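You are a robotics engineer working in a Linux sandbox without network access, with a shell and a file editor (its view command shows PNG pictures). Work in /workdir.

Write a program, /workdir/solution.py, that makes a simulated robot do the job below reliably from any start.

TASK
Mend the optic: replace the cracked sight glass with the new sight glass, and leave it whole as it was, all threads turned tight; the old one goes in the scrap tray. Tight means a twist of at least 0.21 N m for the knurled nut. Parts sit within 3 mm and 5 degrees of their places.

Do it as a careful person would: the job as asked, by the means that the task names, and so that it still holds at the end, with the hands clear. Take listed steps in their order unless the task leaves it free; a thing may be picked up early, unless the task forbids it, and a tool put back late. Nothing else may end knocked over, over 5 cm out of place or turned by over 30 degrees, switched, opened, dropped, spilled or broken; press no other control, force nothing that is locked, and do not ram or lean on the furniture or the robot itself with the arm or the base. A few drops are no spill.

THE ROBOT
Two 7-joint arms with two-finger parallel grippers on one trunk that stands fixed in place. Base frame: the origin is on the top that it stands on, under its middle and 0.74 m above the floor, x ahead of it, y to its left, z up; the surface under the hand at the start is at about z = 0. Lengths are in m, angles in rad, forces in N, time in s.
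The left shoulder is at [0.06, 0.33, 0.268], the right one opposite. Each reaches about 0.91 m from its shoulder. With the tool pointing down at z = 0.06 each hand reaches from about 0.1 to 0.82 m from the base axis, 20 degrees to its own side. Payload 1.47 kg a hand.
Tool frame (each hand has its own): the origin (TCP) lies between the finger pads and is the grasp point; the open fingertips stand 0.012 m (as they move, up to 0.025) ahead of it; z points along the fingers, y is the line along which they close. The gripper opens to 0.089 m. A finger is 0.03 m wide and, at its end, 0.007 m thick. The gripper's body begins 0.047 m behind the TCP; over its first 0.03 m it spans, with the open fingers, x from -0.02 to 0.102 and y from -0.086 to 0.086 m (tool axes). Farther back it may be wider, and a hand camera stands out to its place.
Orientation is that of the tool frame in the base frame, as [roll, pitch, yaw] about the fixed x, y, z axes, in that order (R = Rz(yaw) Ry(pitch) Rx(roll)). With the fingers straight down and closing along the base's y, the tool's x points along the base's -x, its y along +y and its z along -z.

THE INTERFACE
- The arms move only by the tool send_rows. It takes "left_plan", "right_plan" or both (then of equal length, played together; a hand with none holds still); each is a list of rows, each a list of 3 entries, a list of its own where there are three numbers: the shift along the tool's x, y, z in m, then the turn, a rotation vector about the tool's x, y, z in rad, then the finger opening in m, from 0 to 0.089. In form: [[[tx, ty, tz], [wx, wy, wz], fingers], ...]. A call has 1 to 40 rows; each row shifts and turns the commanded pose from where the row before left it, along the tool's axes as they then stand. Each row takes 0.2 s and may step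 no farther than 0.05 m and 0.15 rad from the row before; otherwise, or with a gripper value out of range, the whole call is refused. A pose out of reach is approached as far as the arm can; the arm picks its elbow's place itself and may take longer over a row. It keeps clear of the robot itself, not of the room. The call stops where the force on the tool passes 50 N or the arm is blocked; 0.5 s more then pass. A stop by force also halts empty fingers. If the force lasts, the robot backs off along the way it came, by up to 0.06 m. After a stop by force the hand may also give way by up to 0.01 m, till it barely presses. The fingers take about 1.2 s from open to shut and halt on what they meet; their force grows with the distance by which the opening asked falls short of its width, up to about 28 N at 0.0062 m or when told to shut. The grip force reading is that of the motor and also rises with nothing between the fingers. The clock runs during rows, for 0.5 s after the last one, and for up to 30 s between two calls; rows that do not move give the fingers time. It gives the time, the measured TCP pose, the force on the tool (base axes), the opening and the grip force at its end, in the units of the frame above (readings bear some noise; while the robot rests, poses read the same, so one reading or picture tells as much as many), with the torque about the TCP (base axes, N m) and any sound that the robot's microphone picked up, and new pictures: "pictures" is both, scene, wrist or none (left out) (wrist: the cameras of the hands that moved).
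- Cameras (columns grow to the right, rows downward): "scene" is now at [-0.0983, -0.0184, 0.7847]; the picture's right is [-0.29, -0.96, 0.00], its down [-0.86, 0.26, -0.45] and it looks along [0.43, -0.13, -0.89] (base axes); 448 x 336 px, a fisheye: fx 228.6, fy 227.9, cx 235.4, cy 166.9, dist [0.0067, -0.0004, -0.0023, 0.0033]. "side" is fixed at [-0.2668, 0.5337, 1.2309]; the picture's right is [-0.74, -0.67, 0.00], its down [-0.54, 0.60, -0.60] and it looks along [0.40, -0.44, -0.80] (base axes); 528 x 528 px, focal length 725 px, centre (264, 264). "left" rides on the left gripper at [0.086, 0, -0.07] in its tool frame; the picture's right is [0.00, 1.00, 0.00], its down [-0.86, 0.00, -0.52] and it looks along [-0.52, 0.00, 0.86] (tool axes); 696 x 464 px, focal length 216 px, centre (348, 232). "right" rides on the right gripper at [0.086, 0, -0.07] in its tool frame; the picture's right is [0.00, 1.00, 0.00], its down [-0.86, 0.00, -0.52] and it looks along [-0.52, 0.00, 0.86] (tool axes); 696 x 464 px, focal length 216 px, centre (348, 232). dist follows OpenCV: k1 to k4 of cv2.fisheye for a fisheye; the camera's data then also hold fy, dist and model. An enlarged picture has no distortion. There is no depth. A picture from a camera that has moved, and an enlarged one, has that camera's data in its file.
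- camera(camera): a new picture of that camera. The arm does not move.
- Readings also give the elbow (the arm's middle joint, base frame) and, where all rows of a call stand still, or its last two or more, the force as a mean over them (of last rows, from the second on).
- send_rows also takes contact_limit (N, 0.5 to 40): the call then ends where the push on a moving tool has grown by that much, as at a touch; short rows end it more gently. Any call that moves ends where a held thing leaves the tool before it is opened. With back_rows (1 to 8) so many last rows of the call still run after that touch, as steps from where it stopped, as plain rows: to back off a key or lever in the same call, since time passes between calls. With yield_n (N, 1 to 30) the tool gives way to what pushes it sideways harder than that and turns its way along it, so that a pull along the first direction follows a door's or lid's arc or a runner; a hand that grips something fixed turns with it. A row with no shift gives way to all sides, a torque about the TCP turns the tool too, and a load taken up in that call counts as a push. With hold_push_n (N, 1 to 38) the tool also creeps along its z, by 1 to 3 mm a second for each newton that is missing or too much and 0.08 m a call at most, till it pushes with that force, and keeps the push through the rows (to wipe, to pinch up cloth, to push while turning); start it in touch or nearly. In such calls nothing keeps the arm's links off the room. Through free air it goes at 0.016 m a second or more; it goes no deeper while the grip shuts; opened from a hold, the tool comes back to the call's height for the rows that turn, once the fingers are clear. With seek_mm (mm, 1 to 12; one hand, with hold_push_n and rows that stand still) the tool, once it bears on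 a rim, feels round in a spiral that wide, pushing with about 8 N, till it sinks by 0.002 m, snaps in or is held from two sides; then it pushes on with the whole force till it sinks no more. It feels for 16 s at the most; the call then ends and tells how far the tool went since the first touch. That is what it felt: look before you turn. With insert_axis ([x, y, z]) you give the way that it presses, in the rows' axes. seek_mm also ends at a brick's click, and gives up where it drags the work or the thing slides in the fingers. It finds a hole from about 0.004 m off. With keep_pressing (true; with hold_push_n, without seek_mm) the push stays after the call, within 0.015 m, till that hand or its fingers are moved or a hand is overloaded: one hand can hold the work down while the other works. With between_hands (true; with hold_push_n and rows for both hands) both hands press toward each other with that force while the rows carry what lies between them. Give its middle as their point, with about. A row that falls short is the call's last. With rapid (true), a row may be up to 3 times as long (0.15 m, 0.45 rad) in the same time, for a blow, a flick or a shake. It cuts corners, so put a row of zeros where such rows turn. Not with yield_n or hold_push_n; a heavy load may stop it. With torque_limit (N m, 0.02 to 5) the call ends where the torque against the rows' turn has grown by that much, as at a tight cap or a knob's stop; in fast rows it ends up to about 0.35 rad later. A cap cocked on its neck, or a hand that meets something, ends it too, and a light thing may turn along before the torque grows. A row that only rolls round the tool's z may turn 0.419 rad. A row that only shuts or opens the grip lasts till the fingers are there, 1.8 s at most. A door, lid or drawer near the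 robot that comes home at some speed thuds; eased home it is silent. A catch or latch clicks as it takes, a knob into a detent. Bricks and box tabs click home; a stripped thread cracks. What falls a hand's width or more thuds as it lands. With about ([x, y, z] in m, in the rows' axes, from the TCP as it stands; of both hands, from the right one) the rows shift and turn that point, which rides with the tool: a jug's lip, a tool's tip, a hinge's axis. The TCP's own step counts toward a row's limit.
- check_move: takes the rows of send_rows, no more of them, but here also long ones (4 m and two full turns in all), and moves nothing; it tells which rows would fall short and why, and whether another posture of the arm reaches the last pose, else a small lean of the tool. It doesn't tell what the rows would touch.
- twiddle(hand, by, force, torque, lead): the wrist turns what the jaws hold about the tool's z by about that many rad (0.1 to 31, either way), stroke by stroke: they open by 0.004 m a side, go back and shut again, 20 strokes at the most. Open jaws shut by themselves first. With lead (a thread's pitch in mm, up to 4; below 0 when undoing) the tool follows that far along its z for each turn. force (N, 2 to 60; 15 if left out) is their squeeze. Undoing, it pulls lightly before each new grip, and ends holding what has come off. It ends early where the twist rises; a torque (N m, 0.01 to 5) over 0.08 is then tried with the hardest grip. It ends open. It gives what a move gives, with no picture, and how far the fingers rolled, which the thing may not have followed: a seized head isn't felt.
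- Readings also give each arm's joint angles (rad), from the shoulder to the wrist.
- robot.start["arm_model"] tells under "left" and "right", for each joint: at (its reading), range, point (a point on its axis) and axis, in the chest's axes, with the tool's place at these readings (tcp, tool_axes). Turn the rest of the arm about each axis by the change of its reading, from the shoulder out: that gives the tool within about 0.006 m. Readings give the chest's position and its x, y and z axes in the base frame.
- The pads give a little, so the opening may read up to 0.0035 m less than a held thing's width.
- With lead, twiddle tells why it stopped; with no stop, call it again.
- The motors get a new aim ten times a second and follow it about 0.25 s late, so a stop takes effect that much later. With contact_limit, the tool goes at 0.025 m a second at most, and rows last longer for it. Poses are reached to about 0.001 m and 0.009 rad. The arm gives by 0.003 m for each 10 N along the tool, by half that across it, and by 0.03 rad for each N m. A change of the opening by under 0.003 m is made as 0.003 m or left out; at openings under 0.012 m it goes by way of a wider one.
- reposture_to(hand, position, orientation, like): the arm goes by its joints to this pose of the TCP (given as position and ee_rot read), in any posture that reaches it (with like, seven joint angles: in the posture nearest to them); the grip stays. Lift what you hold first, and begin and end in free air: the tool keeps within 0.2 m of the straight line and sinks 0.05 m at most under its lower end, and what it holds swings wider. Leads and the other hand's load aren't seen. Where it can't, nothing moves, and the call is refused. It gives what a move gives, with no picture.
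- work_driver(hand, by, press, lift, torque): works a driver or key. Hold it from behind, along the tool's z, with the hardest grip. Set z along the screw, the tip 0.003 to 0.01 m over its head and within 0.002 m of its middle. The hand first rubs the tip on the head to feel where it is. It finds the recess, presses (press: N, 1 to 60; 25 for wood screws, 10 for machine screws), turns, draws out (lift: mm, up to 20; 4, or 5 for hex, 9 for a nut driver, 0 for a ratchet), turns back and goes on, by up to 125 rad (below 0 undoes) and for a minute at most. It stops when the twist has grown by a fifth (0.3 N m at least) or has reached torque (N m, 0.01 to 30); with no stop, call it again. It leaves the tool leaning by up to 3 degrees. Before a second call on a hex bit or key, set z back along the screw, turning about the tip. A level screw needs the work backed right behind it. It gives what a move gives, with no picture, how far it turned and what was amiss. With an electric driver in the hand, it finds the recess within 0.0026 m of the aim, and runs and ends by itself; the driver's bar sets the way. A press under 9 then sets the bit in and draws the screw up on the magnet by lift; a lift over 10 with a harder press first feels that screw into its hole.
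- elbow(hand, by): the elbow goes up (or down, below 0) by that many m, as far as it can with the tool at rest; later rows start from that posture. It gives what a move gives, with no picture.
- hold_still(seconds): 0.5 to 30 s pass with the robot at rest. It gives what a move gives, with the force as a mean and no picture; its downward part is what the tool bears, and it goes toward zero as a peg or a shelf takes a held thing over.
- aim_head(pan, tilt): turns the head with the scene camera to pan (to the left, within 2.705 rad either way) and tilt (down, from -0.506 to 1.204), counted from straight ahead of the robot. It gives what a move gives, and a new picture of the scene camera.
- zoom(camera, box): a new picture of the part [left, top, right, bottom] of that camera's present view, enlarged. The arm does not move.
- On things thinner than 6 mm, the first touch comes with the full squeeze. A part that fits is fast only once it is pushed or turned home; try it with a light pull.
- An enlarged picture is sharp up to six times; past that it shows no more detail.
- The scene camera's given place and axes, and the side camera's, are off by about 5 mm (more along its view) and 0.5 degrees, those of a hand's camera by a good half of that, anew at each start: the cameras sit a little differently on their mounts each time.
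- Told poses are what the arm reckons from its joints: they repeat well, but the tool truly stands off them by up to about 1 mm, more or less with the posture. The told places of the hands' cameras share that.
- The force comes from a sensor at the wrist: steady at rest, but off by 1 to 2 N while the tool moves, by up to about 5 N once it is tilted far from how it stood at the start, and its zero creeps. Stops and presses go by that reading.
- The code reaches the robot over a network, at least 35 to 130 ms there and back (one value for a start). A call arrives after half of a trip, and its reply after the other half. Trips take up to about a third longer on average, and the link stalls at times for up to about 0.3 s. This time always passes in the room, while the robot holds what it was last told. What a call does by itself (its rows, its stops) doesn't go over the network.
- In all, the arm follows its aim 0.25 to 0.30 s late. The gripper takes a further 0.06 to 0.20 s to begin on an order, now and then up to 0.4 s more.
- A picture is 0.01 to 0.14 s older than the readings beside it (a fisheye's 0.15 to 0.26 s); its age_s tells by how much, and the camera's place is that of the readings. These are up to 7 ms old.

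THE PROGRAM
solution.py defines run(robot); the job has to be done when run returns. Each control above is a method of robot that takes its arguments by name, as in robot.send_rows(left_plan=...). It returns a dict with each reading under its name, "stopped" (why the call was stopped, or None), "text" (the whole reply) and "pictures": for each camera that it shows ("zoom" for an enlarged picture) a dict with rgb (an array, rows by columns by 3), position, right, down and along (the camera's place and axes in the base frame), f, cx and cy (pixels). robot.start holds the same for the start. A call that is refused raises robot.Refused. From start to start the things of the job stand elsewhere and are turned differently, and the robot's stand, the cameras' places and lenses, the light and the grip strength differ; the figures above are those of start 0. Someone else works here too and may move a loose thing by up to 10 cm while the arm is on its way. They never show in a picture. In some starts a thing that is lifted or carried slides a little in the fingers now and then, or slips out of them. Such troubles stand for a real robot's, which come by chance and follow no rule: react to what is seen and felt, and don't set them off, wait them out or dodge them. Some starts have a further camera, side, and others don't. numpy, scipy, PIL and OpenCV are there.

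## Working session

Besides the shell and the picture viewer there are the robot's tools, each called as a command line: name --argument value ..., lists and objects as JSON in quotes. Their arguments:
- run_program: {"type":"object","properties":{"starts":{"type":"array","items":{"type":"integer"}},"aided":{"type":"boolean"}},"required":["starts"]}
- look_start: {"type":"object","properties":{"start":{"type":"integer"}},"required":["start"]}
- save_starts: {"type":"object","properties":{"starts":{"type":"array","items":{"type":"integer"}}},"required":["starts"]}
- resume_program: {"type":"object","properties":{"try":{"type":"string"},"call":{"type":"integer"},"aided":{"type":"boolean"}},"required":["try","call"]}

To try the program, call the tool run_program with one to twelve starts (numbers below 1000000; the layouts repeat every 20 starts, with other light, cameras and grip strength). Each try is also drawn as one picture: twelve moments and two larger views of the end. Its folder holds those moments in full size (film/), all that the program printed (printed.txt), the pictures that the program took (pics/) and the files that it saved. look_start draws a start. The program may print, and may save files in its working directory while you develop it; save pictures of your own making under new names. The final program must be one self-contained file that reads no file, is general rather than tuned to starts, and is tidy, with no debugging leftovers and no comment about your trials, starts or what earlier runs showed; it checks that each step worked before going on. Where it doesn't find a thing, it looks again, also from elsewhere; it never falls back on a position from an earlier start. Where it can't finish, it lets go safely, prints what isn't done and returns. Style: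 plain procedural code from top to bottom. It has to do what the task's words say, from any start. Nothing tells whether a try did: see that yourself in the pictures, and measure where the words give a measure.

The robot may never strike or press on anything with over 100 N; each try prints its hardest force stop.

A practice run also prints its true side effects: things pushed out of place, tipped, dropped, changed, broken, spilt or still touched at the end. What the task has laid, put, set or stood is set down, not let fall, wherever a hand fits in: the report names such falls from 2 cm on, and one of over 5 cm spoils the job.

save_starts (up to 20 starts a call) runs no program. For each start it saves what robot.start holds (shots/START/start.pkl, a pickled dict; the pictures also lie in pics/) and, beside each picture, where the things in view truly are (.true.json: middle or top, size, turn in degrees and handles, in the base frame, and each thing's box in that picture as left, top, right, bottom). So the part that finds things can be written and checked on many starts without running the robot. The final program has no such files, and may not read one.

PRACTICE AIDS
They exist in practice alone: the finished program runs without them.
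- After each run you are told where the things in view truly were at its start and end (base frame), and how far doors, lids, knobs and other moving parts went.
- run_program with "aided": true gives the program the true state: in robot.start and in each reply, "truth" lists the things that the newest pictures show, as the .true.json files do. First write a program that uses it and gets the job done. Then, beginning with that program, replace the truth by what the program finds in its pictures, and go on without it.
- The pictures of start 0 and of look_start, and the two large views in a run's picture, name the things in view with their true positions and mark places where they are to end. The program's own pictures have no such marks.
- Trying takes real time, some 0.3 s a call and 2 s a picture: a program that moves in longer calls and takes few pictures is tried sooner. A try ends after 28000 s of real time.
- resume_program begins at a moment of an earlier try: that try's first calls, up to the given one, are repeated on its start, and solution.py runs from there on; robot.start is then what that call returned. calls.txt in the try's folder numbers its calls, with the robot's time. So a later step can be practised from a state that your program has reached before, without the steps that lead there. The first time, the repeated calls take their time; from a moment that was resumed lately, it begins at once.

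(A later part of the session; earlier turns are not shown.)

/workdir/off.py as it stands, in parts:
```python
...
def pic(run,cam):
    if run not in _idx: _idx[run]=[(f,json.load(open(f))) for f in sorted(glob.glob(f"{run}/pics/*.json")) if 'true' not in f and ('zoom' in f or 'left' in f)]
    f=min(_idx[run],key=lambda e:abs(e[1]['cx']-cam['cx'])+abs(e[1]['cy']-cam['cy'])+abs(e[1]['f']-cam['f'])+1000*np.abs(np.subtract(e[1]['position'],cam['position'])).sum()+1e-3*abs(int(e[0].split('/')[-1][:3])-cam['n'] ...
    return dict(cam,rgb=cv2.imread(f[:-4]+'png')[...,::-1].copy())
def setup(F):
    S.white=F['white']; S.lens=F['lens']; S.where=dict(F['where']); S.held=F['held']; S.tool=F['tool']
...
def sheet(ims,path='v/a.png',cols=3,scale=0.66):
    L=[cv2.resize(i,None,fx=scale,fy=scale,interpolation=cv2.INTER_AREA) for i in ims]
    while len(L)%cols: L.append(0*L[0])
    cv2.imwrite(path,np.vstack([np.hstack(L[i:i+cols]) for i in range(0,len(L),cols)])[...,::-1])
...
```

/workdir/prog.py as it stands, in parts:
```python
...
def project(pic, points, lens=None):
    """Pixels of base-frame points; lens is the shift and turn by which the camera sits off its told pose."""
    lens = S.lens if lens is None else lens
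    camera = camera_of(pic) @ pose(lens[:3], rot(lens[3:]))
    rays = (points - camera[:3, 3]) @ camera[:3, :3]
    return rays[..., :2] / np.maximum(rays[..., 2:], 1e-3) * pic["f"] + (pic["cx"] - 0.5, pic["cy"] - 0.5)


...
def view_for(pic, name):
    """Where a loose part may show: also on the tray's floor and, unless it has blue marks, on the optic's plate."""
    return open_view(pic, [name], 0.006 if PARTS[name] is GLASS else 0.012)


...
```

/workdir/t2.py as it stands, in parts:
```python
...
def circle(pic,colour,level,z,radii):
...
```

```bash
cd /workdir && sed -n 800,1200p prog.py; cat wrap.py; cat solution.py; cat ed.py
```

```text
    look_again(name)
    move(at_height(centred_on(name), hover))
    before = S.where[name]
    look_again(name)
    if np.linalg.norm((S.where[name] - before)[:2, 3]) > 0.004:
        raise Mishap(f"the {name} is being moved")
    if feel(tool[2, 3] - S.tool[2, 3], 5):
        raise Mishap(f"the fingers met something on their way round the {name}")
    pic = look_again(name)
    move(centred_on(name))
    return pic


def close_on(name):
    set_fingers(S.span - PARTS[name].squeeze)
    if abs(S.reading["left_gripper_width"] - S.span) > 0.004:
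        raise Mishap(f"the fingers did not close on the {name}")


def hold(name):
    """Notes how a part sits in the shut fingers, which have squared it between them."""
    grip = np.linalg.inv(S.tool) @ S.where[name]
    middle, turn = middle_of(name, grip), rot(np.cross(grip[:3, 2], grip[:3, 2] * (1, 0, 1)))
    S.held, S.grip = name, pose(middle - turn @ middle, turn) @ grip


def let_go():
    name = release()
    set_fingers(S.span + PLAY)
    return name


def lift_off():
    """Draws the held part straight up, off the rod or the table."""
    rise = ROD_TOP + 0.015 - (S.tool @ S.grip)[2, 3] if on_optic(S.held) else 0.015
    if feel(rise, 15):
        raise Mishap(f"the {let_go()} does not come free")


def pick(name):
    pic = reach_for(name)
    S.home.setdefault(name, S.home["old glass"] if name == "new glass" else S.where[name])
    if name == "head" and S.label is None:
        S.label = label_in(pic, S.where[name])
    if name == "nut" and on_optic(name):
        unscrew_nut()
    else:
        close_on(name)
    hold(name)
    lift_off()


def look_in_hand():
    """Measures how the held part sits between the fingers."""
    name = S.held
    pic = close_up(middle_of(name, S.tool @ S.grip), 0.04)
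    squash = min(1, (S.reading["left_gripper_width"] + 0.0003) / S.span) if name == "seal" else 1
    hand = S.tool @ np.diag([1, squash, 1, 1])
    spread = (0.004, 0.001, 0.004, 0, 0.1, 0.01 if name == "head" else 0)
    for slide in (0, 0.007, 0.014, -0.007):
        frame, merit, _ = fit([pic], name, raised(hand @ S.grip, -slide), spread, 0.008, S.tool[:3, :3])
        if merit > 0:
            S.grip = np.linalg.inv(hand) @ frame
            return


def tool_for(goal):
    """The tool pose that puts the held part at a goal."""
    return goal @ np.linalg.inv(S.grip)


def bring(goal):
    """Moves the held part to a goal close by, and corrects by sight."""
    move(tool_for(goal))
    for _ in range(5):
        look_in_hand()
        error = np.linalg.inv(S.tool) @ tool_for(goal)
        shift, turn = error[:3, 3], rotvec(error[:3, :3])
        if np.linalg.norm(shift[:2]) < 0.0005 and abs(shift[2]) < 0.0015 and np.linalg.norm(turn) < 0.015:
            break
        share = 1 if np.linalg.norm(shift) > 0.002 else 0.6
        move(S.tool @ pose(share * shift, rot(share * turn)))


def best_goal(places, skip):
    """The held part on one of these places, rather an early one, as upright as can be and with room for the hand."""
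    tools, costs, righting = [], [], righting_lean(S.grip)
    for lean in np.unique(np.clip(righting, LEAN_SPAN[0], (0.55, 0.8, LEAN_SPAN[1]))):
        for yaw in YAWS:
            frame = hand_down((0, 0, 0), yaw, lean) @ S.grip
            foot = np.r_[middle_of(S.held, frame)[:2], apply(frame, PARTS[S.held].shape)[:, 2].min()]
            tools += [hand_down(place - foot, yaw, lean) for place in places]
            costs += [0.1 * abs(righting - lean) + 0.0005 * rank for rank in range(len(places))]
    return best_of(tools, S.span + PLAY, skip, np.array(costs)) @ S.grip


def set_down(goal):
    """Stands the held part on the table or in the tray, by touch."""
    travel(tool_for(raised(goal, 0.045)))
    look_in_hand()
    move(tool_for(raised(goal, 0.04)))
    if feel(-0.03, 4) or not feel(-0.02, 3, 0.0015):
        S.where["obstacle"] = upright([*goal[:2, 3], 0])
        raise Mishap(f"the {S.held} did not come to stand where it should")
    name = let_go()
    S.where[name] = at_height(S.where[name], goal[2, 3])
    move(raised(S.tool, 0.05))


def free_spots(count=8):
    """Places near the optic where a part can wait, with room round it and away from the arm's foot; best first."""
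    hulls = [ConvexHull(solid[:, :2]).equations for solid in solids()]
    spots = box(np.arange(0.08, 0.45, 0.01), np.arange(-0.3, 0.34, 0.01), [0])
    gaps = np.min([(spots[:, :2] @ hull[:, :2].T + hull[:, 2]).max(1) for hull in hulls], 0)
    reach = np.linalg.norm(spots[:, :2] - SHOULDER, axis=1)
    room = 0.06 if S.grip[2, 2] < -0.8 else 0.1  # a fallen part needs more
    costs = (np.linalg.norm(spots - S.where["optic"][:3, 3], axis=1)
             + 6 * np.maximum(room - gaps, 0) + 3 * np.maximum(0.28 - reach, 0))
    usable = (gaps > 0.04) & (reach > 0.21) & (apply(np.linalg.inv(S.where["leaflet"]), spots)[:, 0] < 0.06)
    best = []
    for spot in spots[usable][np.argsort(costs[usable])]:
        if len(best) < count and all(np.linalg.norm(spot - other) > 0.045 for other in best):
            best.append(spot)
    return best


def put_aside():
    set_down(best_goal(free_spots(), []))


def tray_goal():
    return best_goal(apply(S.where["tray"], box((0, -0.02, 0.02), (0, -0.01, 0.01), [TRAY_FLOOR])), ["tray"])


def look_at_tray():
    tray = spot_tray(overview())
    if tray is None:
        del S.where["tray"]
        survey()
    else:
        S.where["tray"] = tray


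def put_in_tray():
    travel(at_height(tool_for(tray_goal()), 0.2))
    look_at_tray()
    set_down(tray_goal())
    travel(at_height(S.tool, 0.2))
    look_at_tray()
    look_again("old glass")
    if not in_tray("old glass"):
        raise Mishap("the old glass is not in the tray")


def lower_onto_optic(short=0.0):
    """Threads the held part over the rod and lowers it till it rests that far short of its seat."""
    name = S.held
    goal = raised(S.home[name], short)
    depth = goal[2, 3]
    if name != "head":
        goal = best_goal([goal[:3, 3]], PARTS.keys() | {"optic"})
    travel(tool_for(at_height(goal, ROD_TOP + 0.015)))
    look_in_hand()
    bring(at_height(goal, PARTS[name].entry))
    for _ in range(3):
        feel(depth - 0.003 - (S.tool @ S.grip)[2, 3], 5, 0.002)
        if (S.tool @ S.grip)[2, 3] < depth + 0.002:
            return
        play(still(2), hold_push_n=5, seek_mm=3)
        if (S.tool @ S.grip)[2, 3] < depth + 0.002:
            return
    raise Mishap(f"the {name} does not go down to its seat")


def check_seat(name):
    """Compares a part on the optic with how it sat at first."""
    look_again(name)
    change = np.linalg.inv(S.home[name]) @ S.where[name]
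    turn = abs(rotvec(change[:3, :3])[2]) if name == "head" else 0
    if abs(change[2, 3]) > 0.0018 or np.linalg.norm(change[:2, 3]) > 0.003 or turn > 0.05:
        raise Mishap(f"the {name} does not sit as it should")
    move(at_height(S.tool, ROD_TOP + 0.06))
    if name == "head":
        read_label()
        if np.linalg.norm(rotvec(S.home[name][:3, :3].T @ S.where[name][:3, :3])) > 0.5:
            raise Mishap("the head is the wrong way round")


def put_back():
    lower_onto_optic()
    check_seat(let_go())


# ---------------------------------------------------------------- the nut

def roll(angle, pace, lead=PITCH, **limits):
    """Turns the tool about its own axis, following the thread; above 0 tightens."""
    count = int(abs(angle) / pace) + 1
    return play([[[0, 0, angle / count * lead / (2 * np.pi)], [0, 0, angle / count], S.opening]] * count, **limits)


def roll_room(way):
    """How far the wrist can still turn, tightening (1) or undoing (-1)."""
    joint, yaw = S.reading["left_joint angles"][6], heading(S.tool[:3, :3] @ FLIP)
    low, high = S.robot.start["arm_model"]["left"]["range"][6]
    return max(0.0, min(joint - low - 0.15, yaw - STROKE[0]) if way > 0 else min(high - joint - 0.15, STROKE[1] - yaw))


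def new_grip(way):
    """Lets go of the nut, winds the wrist back and grips it again, on the rod's axis."""
    set_fingers(S.span + PLAY)
    roll(-way * roll_room(-way), 0.41, lead=0)
    play(still())
    look_again("nut")
    S.where["nut"] = at_height(S.where["optic"], S.where["nut"][2, 3])
    move(centred_on("nut"))
    S.idle_twist = S.reading["left_ft_torque"][2]
    close_on("nut")


def turn_nut(angle, pace, **limits):
    """Turns the gripped nut and tells whether the twist stopped it."""
    start = S.tool
    stopped = roll(angle, pace, **limits)
    turned = heading(S.tool[:3, :3] @ FLIP) - heading(start[:3, :3] @ FLIP)
    S.where["nut"] = raised(S.where["nut"], turned * PITCH / (2 * np.pi))
    if abs(turned) > 2.5:  # the nut has led the hand about half way round the rod
        S.where["optic"][:2, 3] = (start[:2, 3] + S.tool[:2, 3]) / 2
    return stopped


def nut_follows():
    """Pulls lightly at the gripped nut and tells whether it comes; if not, the hand goes back."""
    height = S.tool[2, 3]
    play(rows_along([S.tool, raised(S.tool, 0.003)]) + still(2))
    if S.tool[2, 3] > height + 0.0015:
        S.where["nut"] = raised(S.where["nut"], S.tool[2, 3] - height)
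        return True
    play(rows_along([S.tool, raised(S.tool, -0.003)]) + still())
    return False


def unscrew_nut():
    for _ in range(20):
        new_grip(-1)
        turn_nut(-roll_room(-1), 0.41)
        if nut_follows():
            return
    raise Mishap("the nut does not come off")


def tighten_nut(twists):
    """Turns the seated nut on in small steps, noting each twist; tells whether it has come tight."""
    for _ in range(min(30, int(roll_room(1) / 0.035))):
        turn_nut(0.035, 0.05)
        twists.append(S.reading["left_ft_torque"][2] - S.idle_twist)
        steady = np.convolve(twists, (0.5, 0.5), "valid")
        if steady[-1] > FULL_TWIST or max(steady[:-20], default=0) > LEAST_TWIST:
            return True
    return False


def screw_on_nut():
    """Sets the nut on its thread, runs it down stroke by stroke and tightens it."""
    lower_onto_optic(THREAD_LENGTH)
    look_again(let_go())
    if S.where["nut"][2, 3] < S.home["nut"][2, 3] + THREAD_LENGTH / 2:
        raise Mishap("the nut has missed its thread")
    twists = [0.0]
    for _ in range(24):
        new_grip(1)
        if turn_nut(roll_room(1), 0.2, torque_limit=0.1) and tighten_nut(twists):
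            set_fingers(S.span + PLAY)
            return check_seat("nut")
    raise Mishap("the nut does not come tight")


# ---------------------------------------------------------------- the job

def withdraw():
    """Lifts the hand clear of everything, with what it holds."""
    if not S.held:
        set_fingers(S.span + PLAY)
    feel(max(0.0, 0.21 - S.tool[2, 3]), 15)


def transfer(name, place):
    """Picks a part up and hands it to place(). A fallen part is stood up first; a mishap means starting anew."""
    for attempt in range(14):
        try:
            if attempt:
                withdraw()
                if S.held:
                    put_aside()
                find(name, attempt // 2)
                if place is put_in_tray and in_tray(name):
                    return
            pick(name)
            if S.grip[2, 2] < -0.98:
                return place()
        except (Mishap, S.robot.Refused) as mishap:
            print(f"Setback: {mishap}.")
    raise Mishap(f"the {name} could not be moved")


def look_round():
    for station in RIGHT_STATIONS:
        take_station("right", *station)
    take_station("left", *LEFT_STATION)
    survey()
    calibrate()
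    S.where["new glass"] = search("new glass", S.where["optic"][:2, 3], [0])


def stop_safely():
    """Sets down what the hand still holds and lifts the hand clear."""
    try:
        withdraw()
        if S.held:
            put_aside()
        withdraw()
    except (Mishap, S.robot.Refused) as mishap:
        print(f"The hand is not clear: {mishap}.")


def run(robot):
    S.robot, S.white, S.lens, S.mounts, S.label = robot, None, np.zeros(6), [], None
    S.where, S.home, S.held, S.grip, S.span, S.opening = {"robot": pose()}, {}, None, None, 0.07, 0.089
    take_reading(robot.start)
    steps = [("take off", "nut", put_aside), ("take off", "head", put_aside), ("take off", "seal", put_aside),
             ("scrap", "old glass", put_in_tray), ("fit", "new glass", put_back), ("fit", "seal", put_back),
             ("fit", "head", put_back), ("screw on", "nut", screw_on_nut)]
    try:
        look_round()
        while steps:
            transfer(*steps[0][1:])
            steps.pop(0)
        move(raised(S.tool, 0.12))
        print("The new glass is in, the nut is tight and the old glass is in the tray.")
    except (Mishap, robot.Refused) as mishap:
        print(f"Stopped, as {mishap}. Still to do:", ", ".join(f"{verb} the {name}" for verb, name, _ in steps))
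        stop_safely()
# dev wrapper: logs every call, compares with truth when aided, saves fits
import sys,os,time,pickle,traceback,json
sys.path.insert(0,'/workdir')
import importlib, numpy as np, cv2
import prog as P
importlib.reload(P)
np.set_printoptions(precision=1,suppress=True,linewidth=250,sign=' ')
NAMES={'nut':'knurled nut','head':'optic head','seal':'top seal','old glass':'cracked sight glass','new glass':'new sight glass','tray':'scrap tray','leaflet':'leaflet'}
class W: pass
w=W(); w.quiet=0; w.n=0; w.truth={}; w.fits=[]; w.t=0; w.depth=0; w.log=None; w.tn={}
def log(*a):
    print(*a,file=w.log); w.log.flush()
def upd(r):
    t=r.get('truth')
    if isinstance(t,dict): t=t.get('things',t)
    for x in t or []:
        o=w.truth.get(x['name'])
        if o and 'centre' in x and x['name']!='cork' and NAMES.get(getattr(P.S,'held',None))!=x['name'] and np.linalg.norm(np.subtract(x['centre'],o['centre']))>0.004 :
            log('      TRUTH moved',x['name'],o['centre'],'->',x['centre'],'yaw',o['yaw'],x['yaw'],'tilt',x['tilt'])
        w.truth[x['name']]=x; w.tn[x['name']]=w.n
def swivel(r):
    d=np.subtract(r['left_position'][:2],(0.06,0.33)); e=np.subtract(r['left_elbow'][:2],(0.06,0.33))
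    return 1000*(d[0]*e[1]-d[1]*e[0])/np.linalg.norm(d)
w.cams=[]; w.ids=[]; w.drops={}; w.tr=-1; w.cnt=0
def due(kw):
    rows=kw.get('left_plan',[])
    if not getattr(P.S,'held',None) or w.tr not in w.drops or len(rows)<4 or ("contact_limit" in kw and P.S.held.endswith("glass")) or 'hold_push_n' in kw: return False
    w.cnt+=1
    return w.cnt>w.drops[w.tr][0]
def drop(robot,kw):
    _,frac=w.drops.pop(w.tr); rows=kw['left_plan']; o=P.S.opening; z=[0,0,0]
    r=robot.send_rows(left_plan=rows[:max(1,int(len(rows)*frac))]+[[z,z,min(0.089,P.S.span+0.012)]]*2+[[z,z,o]]); w.n+=0
    log('!!! TEST DROP',P.S.held,np.array(r['left_position'])*1000); print('test drop',P.S.held,round(r['left_position'][2],3))
    return r
class R:
    def __init__(s,robot):
        s.robot=robot; s.start=robot.start; s.Refused=robot.Refused; upd(robot.start)
    def __getattr__(s,k):
        f=getattr(s.robot,k)
        def g(**kw):
            w.n+=1
            try: r=drop(s.robot,kw) if k=='send_rows' and due(kw) else f(**kw)
            except s.Refused as e:
                log(f'  #{w.n} {k} REFUSED',e); raise
            w.t=r.get('time_s',w.t)
            if k in('send_rows','reposture_to','hold_still','elbow','twiddle'):
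                R_=P.Rotation.from_euler('xyz',r['left_ee_rot']).as_matrix()
                yaw=P.heading(R_@P.FLIP)
                extra=[l[:230] for l in r['text'].split('\n') if not l.startswith(('left_','right_','chest','head pan','time_s','stopped in')) and 'joints allow' not in l and l.strip()]
                o={a:b for a,b in kw.items() if 'plan' not in a and k in('send_rows','twiddle')}
                log(f"  #{w.n} t={w.t:.0f} {k[:4]}{len(kw.get('left_plan',[]))} {o or ''} p={np.array(r['left_position'])*1000} yaw={yaw:.2f} lean={np.degrees(R_[:2,2])} F={r['left_contact_force']} Tz={r['left_ft_torque'][2]} w={r['left_gripper_width']*1000:.1f} g={r['left_finger_force']} e={swivel(r):.0f}",('STOP '+r['stopped'][:200]) if r['stopped'] else '',extra or '')
                if k in('reposture_to',): log('     joints',r['left_joint angles'],r['right_joint angles'])
            elif k=='check_move':
                if 'every row is in reach' not in r['text']: log(f'  #{w.n} check:',r['text'][:160].replace('\n',' '))
            for p in (r.get('pictures') or {}).values(): p['n']=w.n; w.cams.append({k:v for k,v in p.items() if k in('position','right','down','along','f','cx','cy','n')})
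            upd(r)
            return r
        return g
def err(name,frame):
    x=w.truth.get(NAMES.get(name))
    if not x: return ''
    c=P.middle_of(name,frame) if name in P.PARTS else frame[:3,3]
    if name=='nut': c=P.apply(frame,np.array([0,0,0.019]))
    return f"err={(c-x['centre'])*1000} (tilt {x['tilt']} yaw {x['yaw']}{'' if w.tn[x['name']]==w.n else ' stale'})"
def desc(frame):
    return f"at={frame[:3,3]*1000} yaw={np.degrees(P.heading(frame[:3,:3]@(P.FLIP if frame[2,2]<-0.3 else np.eye(3)))):.1f} "+(f"lean={np.degrees(frame[:2,2])}" if abs(frame[2,2])>0.98 else '')+(f"tilt={np.degrees(np.arccos(np.clip(frame[2,2],-1,1))):.0f} az={np.degrees(np.arctan2(frame[1,2],frame[0,2])):.0f}" if frame[2,2]<=0.98 else '')
def slim(p): return {k:(cv2.imencode('.png',v)[1] if k=='rgb' else v) for k,v in p.items() if k in('rgb','position','right','down','along','f','cx','cy','n')}
def hook():
    fit=P.fit
    def fit2(pics,name,start,spread,*a,**k):
        out=fit(pics,name,start,spread,*a,**k)
        if w.quiet: return out
        log(f"    fit#{pics[-1].get('n')} {name} {desc(out[0])} d={(out[0][:3,3]-start[:3,3])*1000} merit={out[1]*1000:.0f} {err(name,out[0])}",('lens',out[2]*1000) if len(pics)>1 else '')
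        w.fits.append(dict(n=[p.get('n') for p in pics],cams=[{k:v for k,v in p.items() if k in('position','right','down','along','f','cx','cy','n')} for p in pics],name=name,start=start,spread=spread,a=a,k=k,out=out,lens=P.S.lens.copy(),white=P.S.white,truth=w.truth.get(NAMES[name]),held=P.S.held,tool=P.S.tool.copy(),where=dict(P.S.where)))
        return out
    P.fit=fit2
    skip=set('rot rotvec pose upright hand_down at_height raised apply heading between ring drum box block glass hand_points solids clearances camera_of project channel zoom overview close_up tiles on_plane open_view averaged patches circles likeness trace find_edges fit take_reading rows_along play still set_fingers move feel route travel reachable middle_of convincing sight wide_open on_optic centred_on tool_for roll roll_room twist run stack_at look_again hold look_in_hand look_at_nut strength best_shift nearest_edges camera_of note_camera tool_of cross lean_of angle_between levelled seat_of grasp righting_lean finger_reach mark raise_elbow turn_nut shows stands settle resting label_in in_tray release forearm view_for endwise span grasp_cost'.split())
    for k,f in list(vars(P).items()):
        if type(f).__name__=='function' and f.__module__=='prog' and k not in skip:
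            def mk(k,f):
                def g(*a,**kw):
                    args=[x if isinstance(x,(str,int,float)) else getattr(x,'__name__','') for x in a]
                    if k!='peaks': log('>'*(w.depth+1),k,*args)
                    if k=='transfer': w.tr+=1; w.cnt=0
                    if k=='search': w.name=a[0]
                    w.depth+=1; q=w.quiet; w.quiet=q or (k=='identify' and (len(a[2])>1 or a[0]=='head'))
                    try: out=f(*a,**kw)
                    except P.Mishap as e:
                        if not getattr(e,'seen',0): log('!!! MISHAP in',k,e); e.seen=1
                        raise
                    finally: w.depth-=1; w.quiet=q
                    if k in('identify','peaks') and (k=='identify' or len(a)<3):
                        w.ids.append(dict(k=k,a=a if k=='identify' else None,name=a[0] if k=='identify' else getattr(w,'name',None),cams=w.cams[-4:],out=out,lens=P.S.lens.copy(),white=P.S.white,truth=dict(w.truth),held=None,tool=P.S.tool.copy(),where=dict(P.S.where)))
                        if k=='identify' and out is None: log('    = identify none at',a[1]*1000)
                    if k=='peaks':
                        if len(a)<3: log('    peaks',[(tuple(np.round(p,3).tolist()),round(float(a[0][np.unravel_index(np.linalg.norm(P.TABLE-p,axis=2).argmin(),a[0].shape)]),2)) for p in out],'max',a[0].max())
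                    elif isinstance(out,np.ndarray): log('    =',k,desc(out) if out.shape==(4,4) else out*1000,err(a[0],out) if k=='identify' else '')
                    if k.startswith('spot_'):
                        x=w.truth.get(NAMES.get(k[5:])); log('    truth',x and (x['centre'],x['yaw']))
                    return out
                g.__name__=k
                return g
            setattr(P,k,mk(k,f))
def start(robot,body=None):
    w.log=open('log.txt','w'); hook(); t0=time.process_time()
    r=R(robot)
    if os.path.exists('/workdir/DROPS') and not body:
        rng=np.random.default_rng(int(robot.start['pictures']['left']['rgb'].sum()))
        cfg=json.load(open('/workdir/DROPS'))
        w.drops={int(t):(int(rng.integers(*cfg['call'])),rng.uniform(0.1,1)) for t in rng.choice(cfg['of'],cfg['n'],replace=False)}; log('DROPS',w.drops)
    try:
        (body or P.run)(r)
        if not body and os.path.exists('/workdir/UNDO'): undo_test()
    except Exception as e:
        log(traceback.format_exc()); print('EXC',repr(e)[:200])
    log('END',w.n,w.t,'cpu',time.process_time()-t0)
    pickle.dump(w.fits,open('fits.pkl','wb')); pickle.dump(w.ids,open('ids.pkl','wb'))
    pickle.dump({k:v for k,v in vars(P.S).items() if k not in('robot','reading','idle')},open('state.pkl','wb'))
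    print('calls',w.n,'t',w.t)
def restore(robot,run):
    S=P.S
    vars(S).update(pickle.load(open(f'/workdir/runs/{run}/state.pkl','rb')))
    S.robot=robot; P.take_reading(robot.start)
    d=pickle.load(open('/workdir/shots/0/start.pkl','rb'))
    robot.start=dict(robot.start,arm_model=d['arm_model'],pictures=robot.camera(camera='left')['pictures'])
    return S

def undo_test():
    S=P.S; log('UNDO TEST'); P.raise_elbow()
    P.move(P.at_height(P.hand_down(S.where['nut'][:3,3],0.3),0.22)); P.look_again('nut'); P.move(P.centred_on('nut')); P.look_again('nut'); P.move(P.centred_on('nut'))
    z=S.reading['left_ft_torque'][2]; P.close_on('nut'); out=[]
    for i in range(10):
        P.play([[[0,0,0],[0,0,-0.025],S.opening]]); out.append(round(z-S.reading['left_ft_torque'][2],2))
    P.set_fingers(0.06); P.move(P.raised(S.tool,0.1)); log('UNDO',out); print('undo max',max(out))
import sys; sys.path.insert(0,'/workdir')
import wrap
def run(robot): wrap.start(robot)
class Ed:
    def __init__(e,path='prog.py'): e.path=path; e.s=open(path).read()
    def rep(e,a,b,n=1):
        assert e.s.count(a)==n,(e.s.count(a),a); e.s=e.s.replace(a,b)
    def between(e,a,b,new):
        i=e.s.index(a); j=e.s.index(b,i) if b else len(e.s); e.s=e.s[:i]+new+e.s[j:]
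    def save(e): open(e.path,'w').write(e.s)
```

```bash
cd /workdir && cat t_room.py t_id.py off.py; python -c "
import json,glob
for s in (0,1,2,3):
    t=json.load(open(glob.glob(f'shots/{s}/pics/*side*.true.json')[0] if glob.glob(f'shots/{s}/pics/*side*.true.json') else glob.glob(f'shots/{s}/pics/*scene*.true.json')[0]))
    t=t['things'] if isinstance(t,dict) else t
    for x in t: print(s,{k:v for k,v in x.items() if k!='box'})
"
```

```text
from off import *
import sys,t_id
ims=[]
for run in sys.argv[1:]:
    ids=pickle.load(open(f'{run}/ids.pkl','rb'))
    I=[x for x in ids if x['k']=='identify' and x['out'] is not None][-1]
    setup(I); name=I['name']; p=pic(run,I['cams'][-1]); S.where[name]=I['out']
    im=t_id.draw(p,name,I['out'])
    for sol in P.solids([name,'robot']):
        cv2.polylines(im,[cv2.convexHull(np.clip(P.project(p,sol),-5000,5000).astype(np.int32))],True,(255,255,0),1)
    ims.append(im)
    tools=[P.grasp(name,y,l) for l in P.LEANS for y in P.YAWS[::4]+0.3]
    print(run,name,np.round(I['out'][:3,2],2))
    for other in S.where:
        if other==name: continue
        g=P.clearances(tools,[P.span(name,t)+P.PLAY for t in tools],[k for k in S.where if k!=other])*1000
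        if g.min()<3: print('  ',other,np.round(g).astype(int).reshape(5,4).tolist())
    print('   endwise',[bool(P.endwise(np.linalg.inv(t)@I['out'])) for t in tools[:4]])
sheet(ims,'v/a.png',2,1.0)
import off,pickle,cv2,time,numpy as np,prog as P
S=P.S
def draw(p,name,frame):
    im=p['rgb'].copy()
    for m in P.PARTS[name].marks:
        if P.shows(p,m,frame):
            uv=P.project(p,P.apply(frame,m.points)); mix,_=P.trace(uv)
            for q in mix@uv: cv2.circle(im,(int(round(q[0])),int(round(q[1]))),1,(0,255,0),-1)
    return im
off.draw=lambda p,name,frame,**k: draw(p,name,frame)
def ident(p,name,place,truth,tag='',tilts=None):
    t=time.process_time(); res=[]
    for tilt in tilts or P.PARTS[name].tilts:
        R=[P.settle(p,name,P.resting(name,place,P.rot([0,0,y])@P.rot([0,tilt,0])),True) for y in np.arange(12 if name=='head' or 1<abs(tilt)<2 else 1)*np.pi/6]
        res.append(max(R,key=lambda r:sum(r[1]-0.4)))
    f,s=max(res,key=lambda r:sum(r[1]-0.4))
    c=P.middle_of(name,f)
    print(tag,name,f"tilt {np.degrees(np.arccos(f[2,2].clip(-1,1))):.0f}/{truth and truth['tilt']} az {np.degrees(np.arctan2(f[1,2],f[0,2])):.0f} err",(c-truth['centre'])*1000 if truth else '',np.round(s*100).astype(int),'scores',[round(sum(r[1]-0.4),2) for r in res],'OK' if s.mean()>P.PARTS[name].proof else 'rej',f'{time.process_time()-t:.1f}s')
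    return draw(p,name,f)
if __name__=='__main__':
    rng=np.random.default_rng(0); ims=[]
    d,S.lens,S.white=pickle.load(open('runs/023_start80/data.pkl','rb'))
    for name,tag,p,fr,tr in d:
        p=dict(p,rgb=cv2.imdecode(p['rgb'],1))
        ims.append(ident(p,name,np.r_[np.array(tr['centre'][:2])+rng.normal(0,0.004,2),0],tr,tag))
    for run,ns in(('runs/021_start89',(348,356,365,372)),('runs/021_start93',(165,171,178,185))):
        for F in off.fits(run):
            if F['n'][-1] in ns:
                off.setup(F); ims.append(ident(off.pic(run,F['cams'][0]),'nut',F['start'][:3,3],F['truth']))
    off.sheet(ims,'v/a.png',5,0.4)
# offline helpers
import json,glob,pickle,cv2,numpy as np,prog as P
np.set_printoptions(precision=1,suppress=True,linewidth=250,sign=' ')
S=P.S
def fits(run): return pickle.load(open(f'{run}/fits.pkl','rb'))
_idx={}
def pic(run,cam):
    if run not in _idx: _idx[run]=[(f,json.load(open(f))) for f in sorted(glob.glob(f"{run}/pics/*.json")) if 'true' not in f and ('zoom' in f or 'left' in f)]
    f=min(_idx[run],key=lambda e:abs(e[1]['cx']-cam['cx'])+abs(e[1]['cy']-cam['cy'])+abs(e[1]['f']-cam['f'])+1000*np.abs(np.subtract(e[1]['position'],cam['position'])).sum()+1e-3*abs(int(e[0].split('/')[-1][:3])-cam['n']))[0]
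    return dict(cam,rgb=cv2.imread(f[:-4]+'png')[...,::-1].copy())
def setup(F):
    S.white=F['white']; S.lens=F['lens']; S.where=dict(F['where']); S.held=F['held']; S.tool=F['tool']
def draw(p,name,frame,col=(0,255,0),im=None):
    im=p['rgb'].copy() if im is None else im
    for m in P.PARTS[name].marks:
        uv=P.project(p,P.apply(frame,m[0])); mix,_=P.trace(uv)
        for q in mix@uv: cv2.circle(im,(int(round(q[0])),int(round(q[1]))),1,col,-1)
    return im
def sheet(ims,path='v/a.png',cols=3,scale=0.66):
    L=[cv2.resize(i,None,fx=scale,fy=scale,interpolation=cv2.INTER_AREA) for i in ims]
    while len(L)%cols: L.append(0*L[0])
    cv2.imwrite(path,np.vstack([np.hstack(L[i:i+cols]) for i in range(0,len(L),cols)])[...,::-1])
def show(run,ns,path='v/a.png',cols=3,scale=0.66):
    ims=[]
    for F in fits(run):
        if F['n'][-1] in ns and len(F['n'])==1:
            setup(F); im=draw(pic(run,F['cams'][0]),F['name'],F['out'][0]); cv2.putText(im,str(F['n'][0]),(5,25),0,0.9,(255,255,0),2); ims.append(im)
    sheet(ims,path,cols,scale)
if __name__=='__main__':
    import sys
    show(sys.argv[1],[int(a) for a in sys.argv[2:]])
0 {'name': 'new sight glass', 'centre': [0.255, -0.089, 0.019], 'size': [0.041, 0.041, 0.038], 'yaw': 91.0, 'tilt': 0, 'foot_top_z': [0.0, 0.038]}
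0 {'name': 'top seal', 'centre': [0.305, 0.07, 0.116], 'size': [0.049, 0.049, 0.014], 'yaw': -90.0, 'tilt': 0, 'foot_top_z': [0.109, 0.123]}
0 {'name': 'optic head', 'centre': [0.305, 0.07, 0.132], 'size': [0.042, 0.042, 0.018], 'yaw': -90.0, 'tilt': 0, 'foot_top_z': [0.123, 0.141]}
0 {'name': 'knurled nut', 'centre': [0.305, 0.07, 0.16], 'size': [0.03, 0.03, 0.038], 'yaw': -90.0, 'tilt': 0, 'foot_top_z': [0.141, 0.179]}
0 {'name': 'cork', 'centre': [0.305, 0.07, 0.168], 'size': [0.022, 0.022, 0.026], 'yaw': -90.0, 'tilt': 0, 'foot_top_z': [0.155, 0.181]}
0 {'name': 'cracked sight glass', 'centre': [0.305, 0.07, 0.095], 'size': [0.041, 0.041, 0.038], 'yaw': -90.0, 'tilt': 0, 'foot_top_z': [0.076, 0.114]}
0 {'name': 'optic scrap', 'top': [0.28, -0.231, 0.004], 'size': [0.124, 0.104], 'yaw': 153.0}
0 {'name': 'leaflet', 'centre': [0.484, 0.187, 0.133], 'size': [0.42, 0.193, 0.265], 'yaw': -83.0, 'tilt': 0, 'foot_top_z': [0.0, 0.265]}
0 {'name': 'scrap tray', 'centre': [0.28, -0.231, 0.015], 'size': [0.13, 0.11, 0.03], 'yaw': 153.0, 'tilt': 0, 'foot_top_z': [0.0, 0.03]}
1 {'name': 'new sight glass', 'centre': [0.357, 0.032, 0.019], 'size': [0.041, 0.041, 0.038], 'yaw': -107.0, 'tilt': 0, 'foot_top_z': [0.0, 0.038]}
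1 {'name': 'top seal', 'centre': [0.255, 0.12, 0.116], 'size': [0.049, 0.049, 0.014], 'yaw': -90.0, 'tilt': 0, 'foot_top_z': [0.109, 0.123]}
1 {'name': 'optic head', 'centre': [0.255, 0.12, 0.132], 'size': [0.042, 0.042, 0.018], 'yaw': -90.0, 'tilt': 0, 'foot_top_z': [0.123, 0.141]}
1 {'name': 'knurled nut', 'centre': [0.255, 0.12, 0.16], 'size': [0.03, 0.03, 0.038], 'yaw': -90.0, 'tilt': 0, 'foot_top_z': [0.141, 0.179]}
1 {'name': 'cork', 'centre': [0.255, 0.12, 0.168], 'size': [0.022, 0.022, 0.026], 'yaw': -90.0, 'tilt': 0, 'foot_top_z': [0.155, 0.181]}
1 {'name': 'cracked sight glass', 'centre': [0.255, 0.12, 0.095], 'size': [0.041, 0.041, 0.038], 'yaw': -90.0, 'tilt': 0, 'foot_top_z': [0.076, 0.114]}
1 {'name': 'optic scrap', 'top': [0.284, -0.099, 0.004], 'size': [0.124, 0.104], 'yaw': -94.0}
1 {'name': 'leaflet', 'centre': [0.517, 0.065, 0.133], 'size': [0.42, 0.193, 0.265], 'yaw': -87.0, 'tilt': 0, 'foot_top_z': [0.0, 0.265]}
1 {'name': 'scrap tray', 'centre': [0.284, -0.099, 0.015], 'size': [0.13, 0.11, 0.03], 'yaw': -94.0, 'tilt': 0, 'foot_top_z': [0.0, 0.03]}
2 {'name': 'new sight glass', 'centre': [0.257, 0.063, 0.019], 'size': [0.041, 0.041, 0.038], 'yaw': -4.0, 'tilt': 0, 'foot_top_z': [0.0, 0.038]}
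2 {'name': 'top seal', 'centre': [0.255, 0.22, 0.116], 'size': [0.049, 0.049, 0.014], 'yaw': -90.0, 'tilt': 0, 'foot_top_z': [0.109, 0.123]}
2 {'name': 'optic head', 'centre': [0.255, 0.22, 0.132], 'size': [0.042, 0.042, 0.018], 'yaw': -90.0, 'tilt': 0, 'foot_top_z': [0.123, 0.141]}
2 {'name': 'knurled nut', 'centre': [0.255, 0.22, 0.16], 'size': [0.03, 0.03, 0.038], 'yaw': -90.0, 'tilt': 0, 'foot_top_z': [0.141, 0.179]}
2 {'name': 'cork', 'centre': [0.255, 0.22, 0.168], 'size': [0.022, 0.022, 0.026], 'yaw': -90.0, 'tilt': 0, 'foot_top_z': [0.155, 0.181]}
2 {'name': 'cracked sight glass', 'centre': [0.255, 0.22, 0.095], 'size': [0.041, 0.041, 0.038], 'yaw': -90.0, 'tilt': 0, 'foot_top_z': [0.076, 0.114]}
2 {'name': 'optic scrap', 'top': [0.156, -0.059, 0.004], 'size': [0.124, 0.104], 'yaw': -53.0}
2 {'name': 'leaflet', 'centre': [0.447, 0.213, 0.133], 'size': [0.42, 0.193, 0.265], 'yaw': -84.0, 'tilt': 0, 'foot_top_z': [0.0, 0.265]}
2 {'name': 'scrap tray', 'centre': [0.156, -0.059, 0.015], 'size': [0.13, 0.11, 0.03], 'yaw': -53.0, 'tilt': 0, 'foot_top_z': [0.0, 0.03]}
3 {'name': 'new sight glass', 'centre': [0.352, 0.068, 0.019], 'size': [0.041, 0.041, 0.038], 'yaw': -107.0, 'tilt': 0, 'foot_top_z': [0.0, 0.038]}
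3 {'name': 'top seal', 'centre': [0.305, 0.22, 0.116], 'size': [0.049, 0.049, 0.014], 'yaw': -90.0, 'tilt': 0, 'foot_top_z': [0.109, 0.123]}
3 {'name': 'optic head', 'centre': [0.305, 0.22, 0.132], 'size': [0.042, 0.042, 0.018], 'yaw': -90.0, 'tilt': 0, 'foot_top_z': [0.123, 0.141]}
3 {'name': 'knurled nut', 'centre': [0.305, 0.22, 0.16], 'size': [0.03, 0.03, 0.038], 'yaw': -90.0, 'tilt': 0, 'foot_top_z': [0.141, 0.179]}
3 {'name': 'cork', 'centre': [0.305, 0.22, 0.168], 'size': [0.022, 0.022, 0.026], 'yaw': -90.0, 'tilt': 0, 'foot_top_z': [0.155, 0.181]}
3 {'name': 'cracked sight glass', 'centre': [0.305, 0.22, 0.095], 'size': [0.041, 0.041, 0.038], 'yaw': -90.0, 'tilt': 0, 'foot_top_z': [0.076, 0.114]}
3 {'name': 'optic scrap', 'top': [0.319, -0.071, 0.004], 'size': [0.124, 0.104], 'yaw': 3.0}
3 {'name': 'scrap tray', 'centre': [0.319, -0.071, 0.015], 'size': [0.13, 0.11, 0.03], 'yaw': 3.0, 'tilt': 0, 'foot_top_z': [0.0, 0.03]}
3 {'name': 'leaflet', 'centre': [0.562, 0.196, 0.133], 'size': [0.42, 0.193, 0.265], 'yaw': -77.0, 'tilt': 0, 'foot_top_z': [0.0, 0.265]}
```

View /workdir/start0/pics/000_side.png

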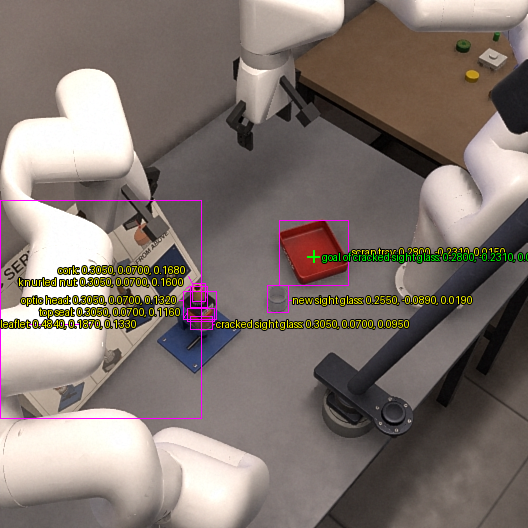

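```bash
cd /workdir && cat lm.sh; for s in 82 87; do echo == $s; grep -n -E "TEST DROP|MISHAP|peaks|= identify|> search|> find|TRUTH moved" runs/029_start$s/log.txt | cut -c1-230 | tail -42 | head -30; done
```

```text
#!/bin/bash
# lm.sh run : outline of events
grep -E "MISHAP|TEST DROP|TRUTH moved|^> |= identify|= best_of|peaks|STOP.*(force|blocked)" runs/$1/log.txt | sed -E 's/ +/ /g; s/\[ /[/g; s/ \]/]/g' | cut -c1-${2:-170}
== 82
1225:    = identify at=[ 502.9 -455.6   31.8] yaw=93.2 tilt=139 az=90 err=[ 306.  -445.1    3.5] (tilt 98 yaw 18.0)
1251:!!! MISHAP in best_of the hand has no room there
1255:>> find nut 3
1261:>>> search nut   3
1264:    peaks [((0.508, -0.422), 0.42), ((0.204, -0.005), 0.37), ((0.53, -0.434), 0.29)] max 0.4221353723895238
1266:    = identify at=[ 506.9 -454.9   32.5] yaw=93.2 tilt=139 az=90 err=[ 310.  -444.3    4.3] (tilt 98 yaw 18.0)
1292:!!! MISHAP in best_of the hand has no room there
1296:>> find nut 4
1302:>>> search nut   4
1306:    peaks [((0.206, -0.001), 0.31)] max 0.30638641428210567
1308:    = identify none at [206.  -1.   0.]
1310:    peaks [((0.365, -0.45), 0.59), ((0.18, -0.44), 0.57), ((0.341, -0.443), 0.55)] max 0.5897442636905879
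1312:    = identify at=[ 376.7 -463.3   24.6] yaw=89.8 tilt=121 az=90 err=[ 179.8 -449.     0.8] (tilt 98 yaw 18.0)
1338:!!! MISHAP in best_of the hand has no room there
1342:>> find nut 4
1348:>>> search nut   4
1352:    peaks [((0.206, -0.001), 0.34)] max 0.3429293568953372
1354:    = identify none at [206.  -1.   0.]
1356:    peaks [((0.18, -0.441), 0.68), ((0.204, -0.448), 0.62), ((0.366, -0.45), 0.6)] max 0.6765122446280205
1358:    = identify at=[ 181.  -462.2   24.8] yaw=88.4 tilt=121 az=90 err=[ -15.9 -448.     0.9] (tilt 98 yaw 18.0)
1376:!!! MISHAP in best_of the hand has no room there
1380:>> find nut 5
1386:>>> search nut   5
1389:    peaks [((0.177, -0.438), 0.72), ((0.199, -0.45), 0.67), ((0.155, -0.45), 0.66)] max 0.7233047140289227
1391:    = identify at=[ 188.6 -462.3   25. ] yaw=88.5 tilt=121 az=90 err=[  -8.3 -448.1    1.1] (tilt 98 yaw 18.0)
1411:!!! MISHAP in best_of the hand has no room there
1415:>> find nut 5
1421:>>> search nut   5
1424:    peaks [((0.176, -0.437), 0.71), ((0.198, -0.45), 0.66), ((0.154, -0.45), 0.63)] max 0.709939492310023
1426:    = identify at=[ 177.2 -462.    25.1] yaw=89.0 tilt=121 az=90 err=[ -19.7 -447.7    1.3] (tilt 98 yaw 18.0)
== 87
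952:>>> search head   3
955:    peaks [((0.533, -0.45), 0.6), ((0.508, -0.45), 0.57), ((0.555, -0.438), 0.45)] max 0.5973359733655385
957:    = identify at=[ 528.2 -445.8    0.9] yaw=22.4 tilt=18 az=-144 err=[ 336.  -563.4  -11.5] (tilt 90 yaw 30.0)
988:!!! MISHAP in best_of the hand has no room there
992:>> find head 3
998:>>> search head   3
1001:    peaks [((0.532, -0.45), 0.6), ((0.507, -0.45), 0.58), ((0.556, -0.443), 0.46)] max 0.5977509981598929
1003:    = identify at=[ 526.2 -449.2   -1.5] yaw=20.2 tilt=16 az=-145 err=[ 334.1 -566.7  -13.9] (tilt 90 yaw 30.0)
1034:!!! MISHAP in best_of the hand has no room there
1038:>> find head 4
1044:>>> search head   4
1048:    peaks [] max 0.10327543904451718
1050:    peaks [((0.486, -0.45), 0.56), ((0.261, -0.45), 0.52), ((0.355, -0.45), 0.51)] max 0.5621310930717462
1052:    = identify at=[ 498.9 -448.7   25.1] yaw=55.4 tilt=100 az=-107 err=[ 306.3 -573.1    2.4] (tilt 90 yaw 30.0)
1083:!!! MISHAP in best_of the hand has no room there
1087:>> find head 4
1093:>>> search head   4
1097:    peaks [] max 0.10666632608065033
1099:    peaks [((0.486, -0.45), 0.56), ((0.262, -0.45), 0.54), ((0.355, -0.45), 0.52)] max 0.5629186816103688
1101:    = identify at=[ 499.2 -448.8   25.3] yaw=54.7 tilt=101 az=-107 err=[ 306.6 -573.2    2.6] (tilt 90 yaw 30.0)
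1132:!!! MISHAP in best_of the hand has no room there
1136:>> find head 5
1142:>>> search head   5
1145:    peaks [((0.485, -0.45), 0.56), ((0.263, -0.45), 0.54), ((0.355, -0.45), 0.52)] max 0.5615338048819797
1147:    = identify at=[ 486.1 -434.7   20.5] yaw=51.7 tilt=99 az=-110 err=[ 293.  -559.1   -2. ] (tilt 90 yaw 30.0)
1178:!!! MISHAP in best_of the hand has no room there
1182:>> find head 5
1188:>>> search head   5
1191:    peaks [((0.486, -0.45), 0.56), ((0.263, -0.45), 0.54), ((0.356, -0.45), 0.52)] max 0.5610317726656633
1193:    = identify at=[ 499.9 -449.2   25. ] yaw=55.7 tilt=100 az=-107 err=[ 307.4 -573.6    2.4] (tilt 90 yaw 30.0)
```

```bash
cd /workdir && cat > t_miss.py <<'E'
from off import *
import sys,t_id
ims=[]
for run,name in (('runs/029_start82','nut'),('runs/029_start87','head')):
    ids=pickle.load(open(f'{run}/ids.pkl','rb'))
    L=[x for x in ids if x['name']==name]
    key={'nut':'knurled nut','head':'optic head'}[name]
    k=0
    for x in L:
        tr=np.array(x['truth'][key]['centre'])
        if x['k']=='identify' and x['out'] is None and np.linalg.norm(x['a'][1][:2]-tr[:2])<0.03 and k<3:
            setup(x); p=pic(run,x['cams'][-1]); m=P.view_for(p,name)
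            im=p['rgb'].copy(); im[m==0]//=2; ims.append(im); k+=1
    k=0
    for x in L:
        if x['k']=='peaks' and x['truth'][key]['tilt']>45 and k<3:
            setup(x); tr=np.array(x['truth'][key]['centre'])
            for c in x['cams']:
                uv=P.project(c,tr)
                if 0<uv[0]<696 and 0<uv[1]<464:
                    p=pic(run,c); m=P.view_for(p,name); im=p['rgb'].copy(); im[m==0]//=2
                    cv2.circle(im,tuple(int(v) for v in uv),40,(0,255,0),1); ims.append(im); k+=1; break
sheet(ims,'v/a.png',3,0.66)
E
python t_miss.py
```

```text
(no output)
```

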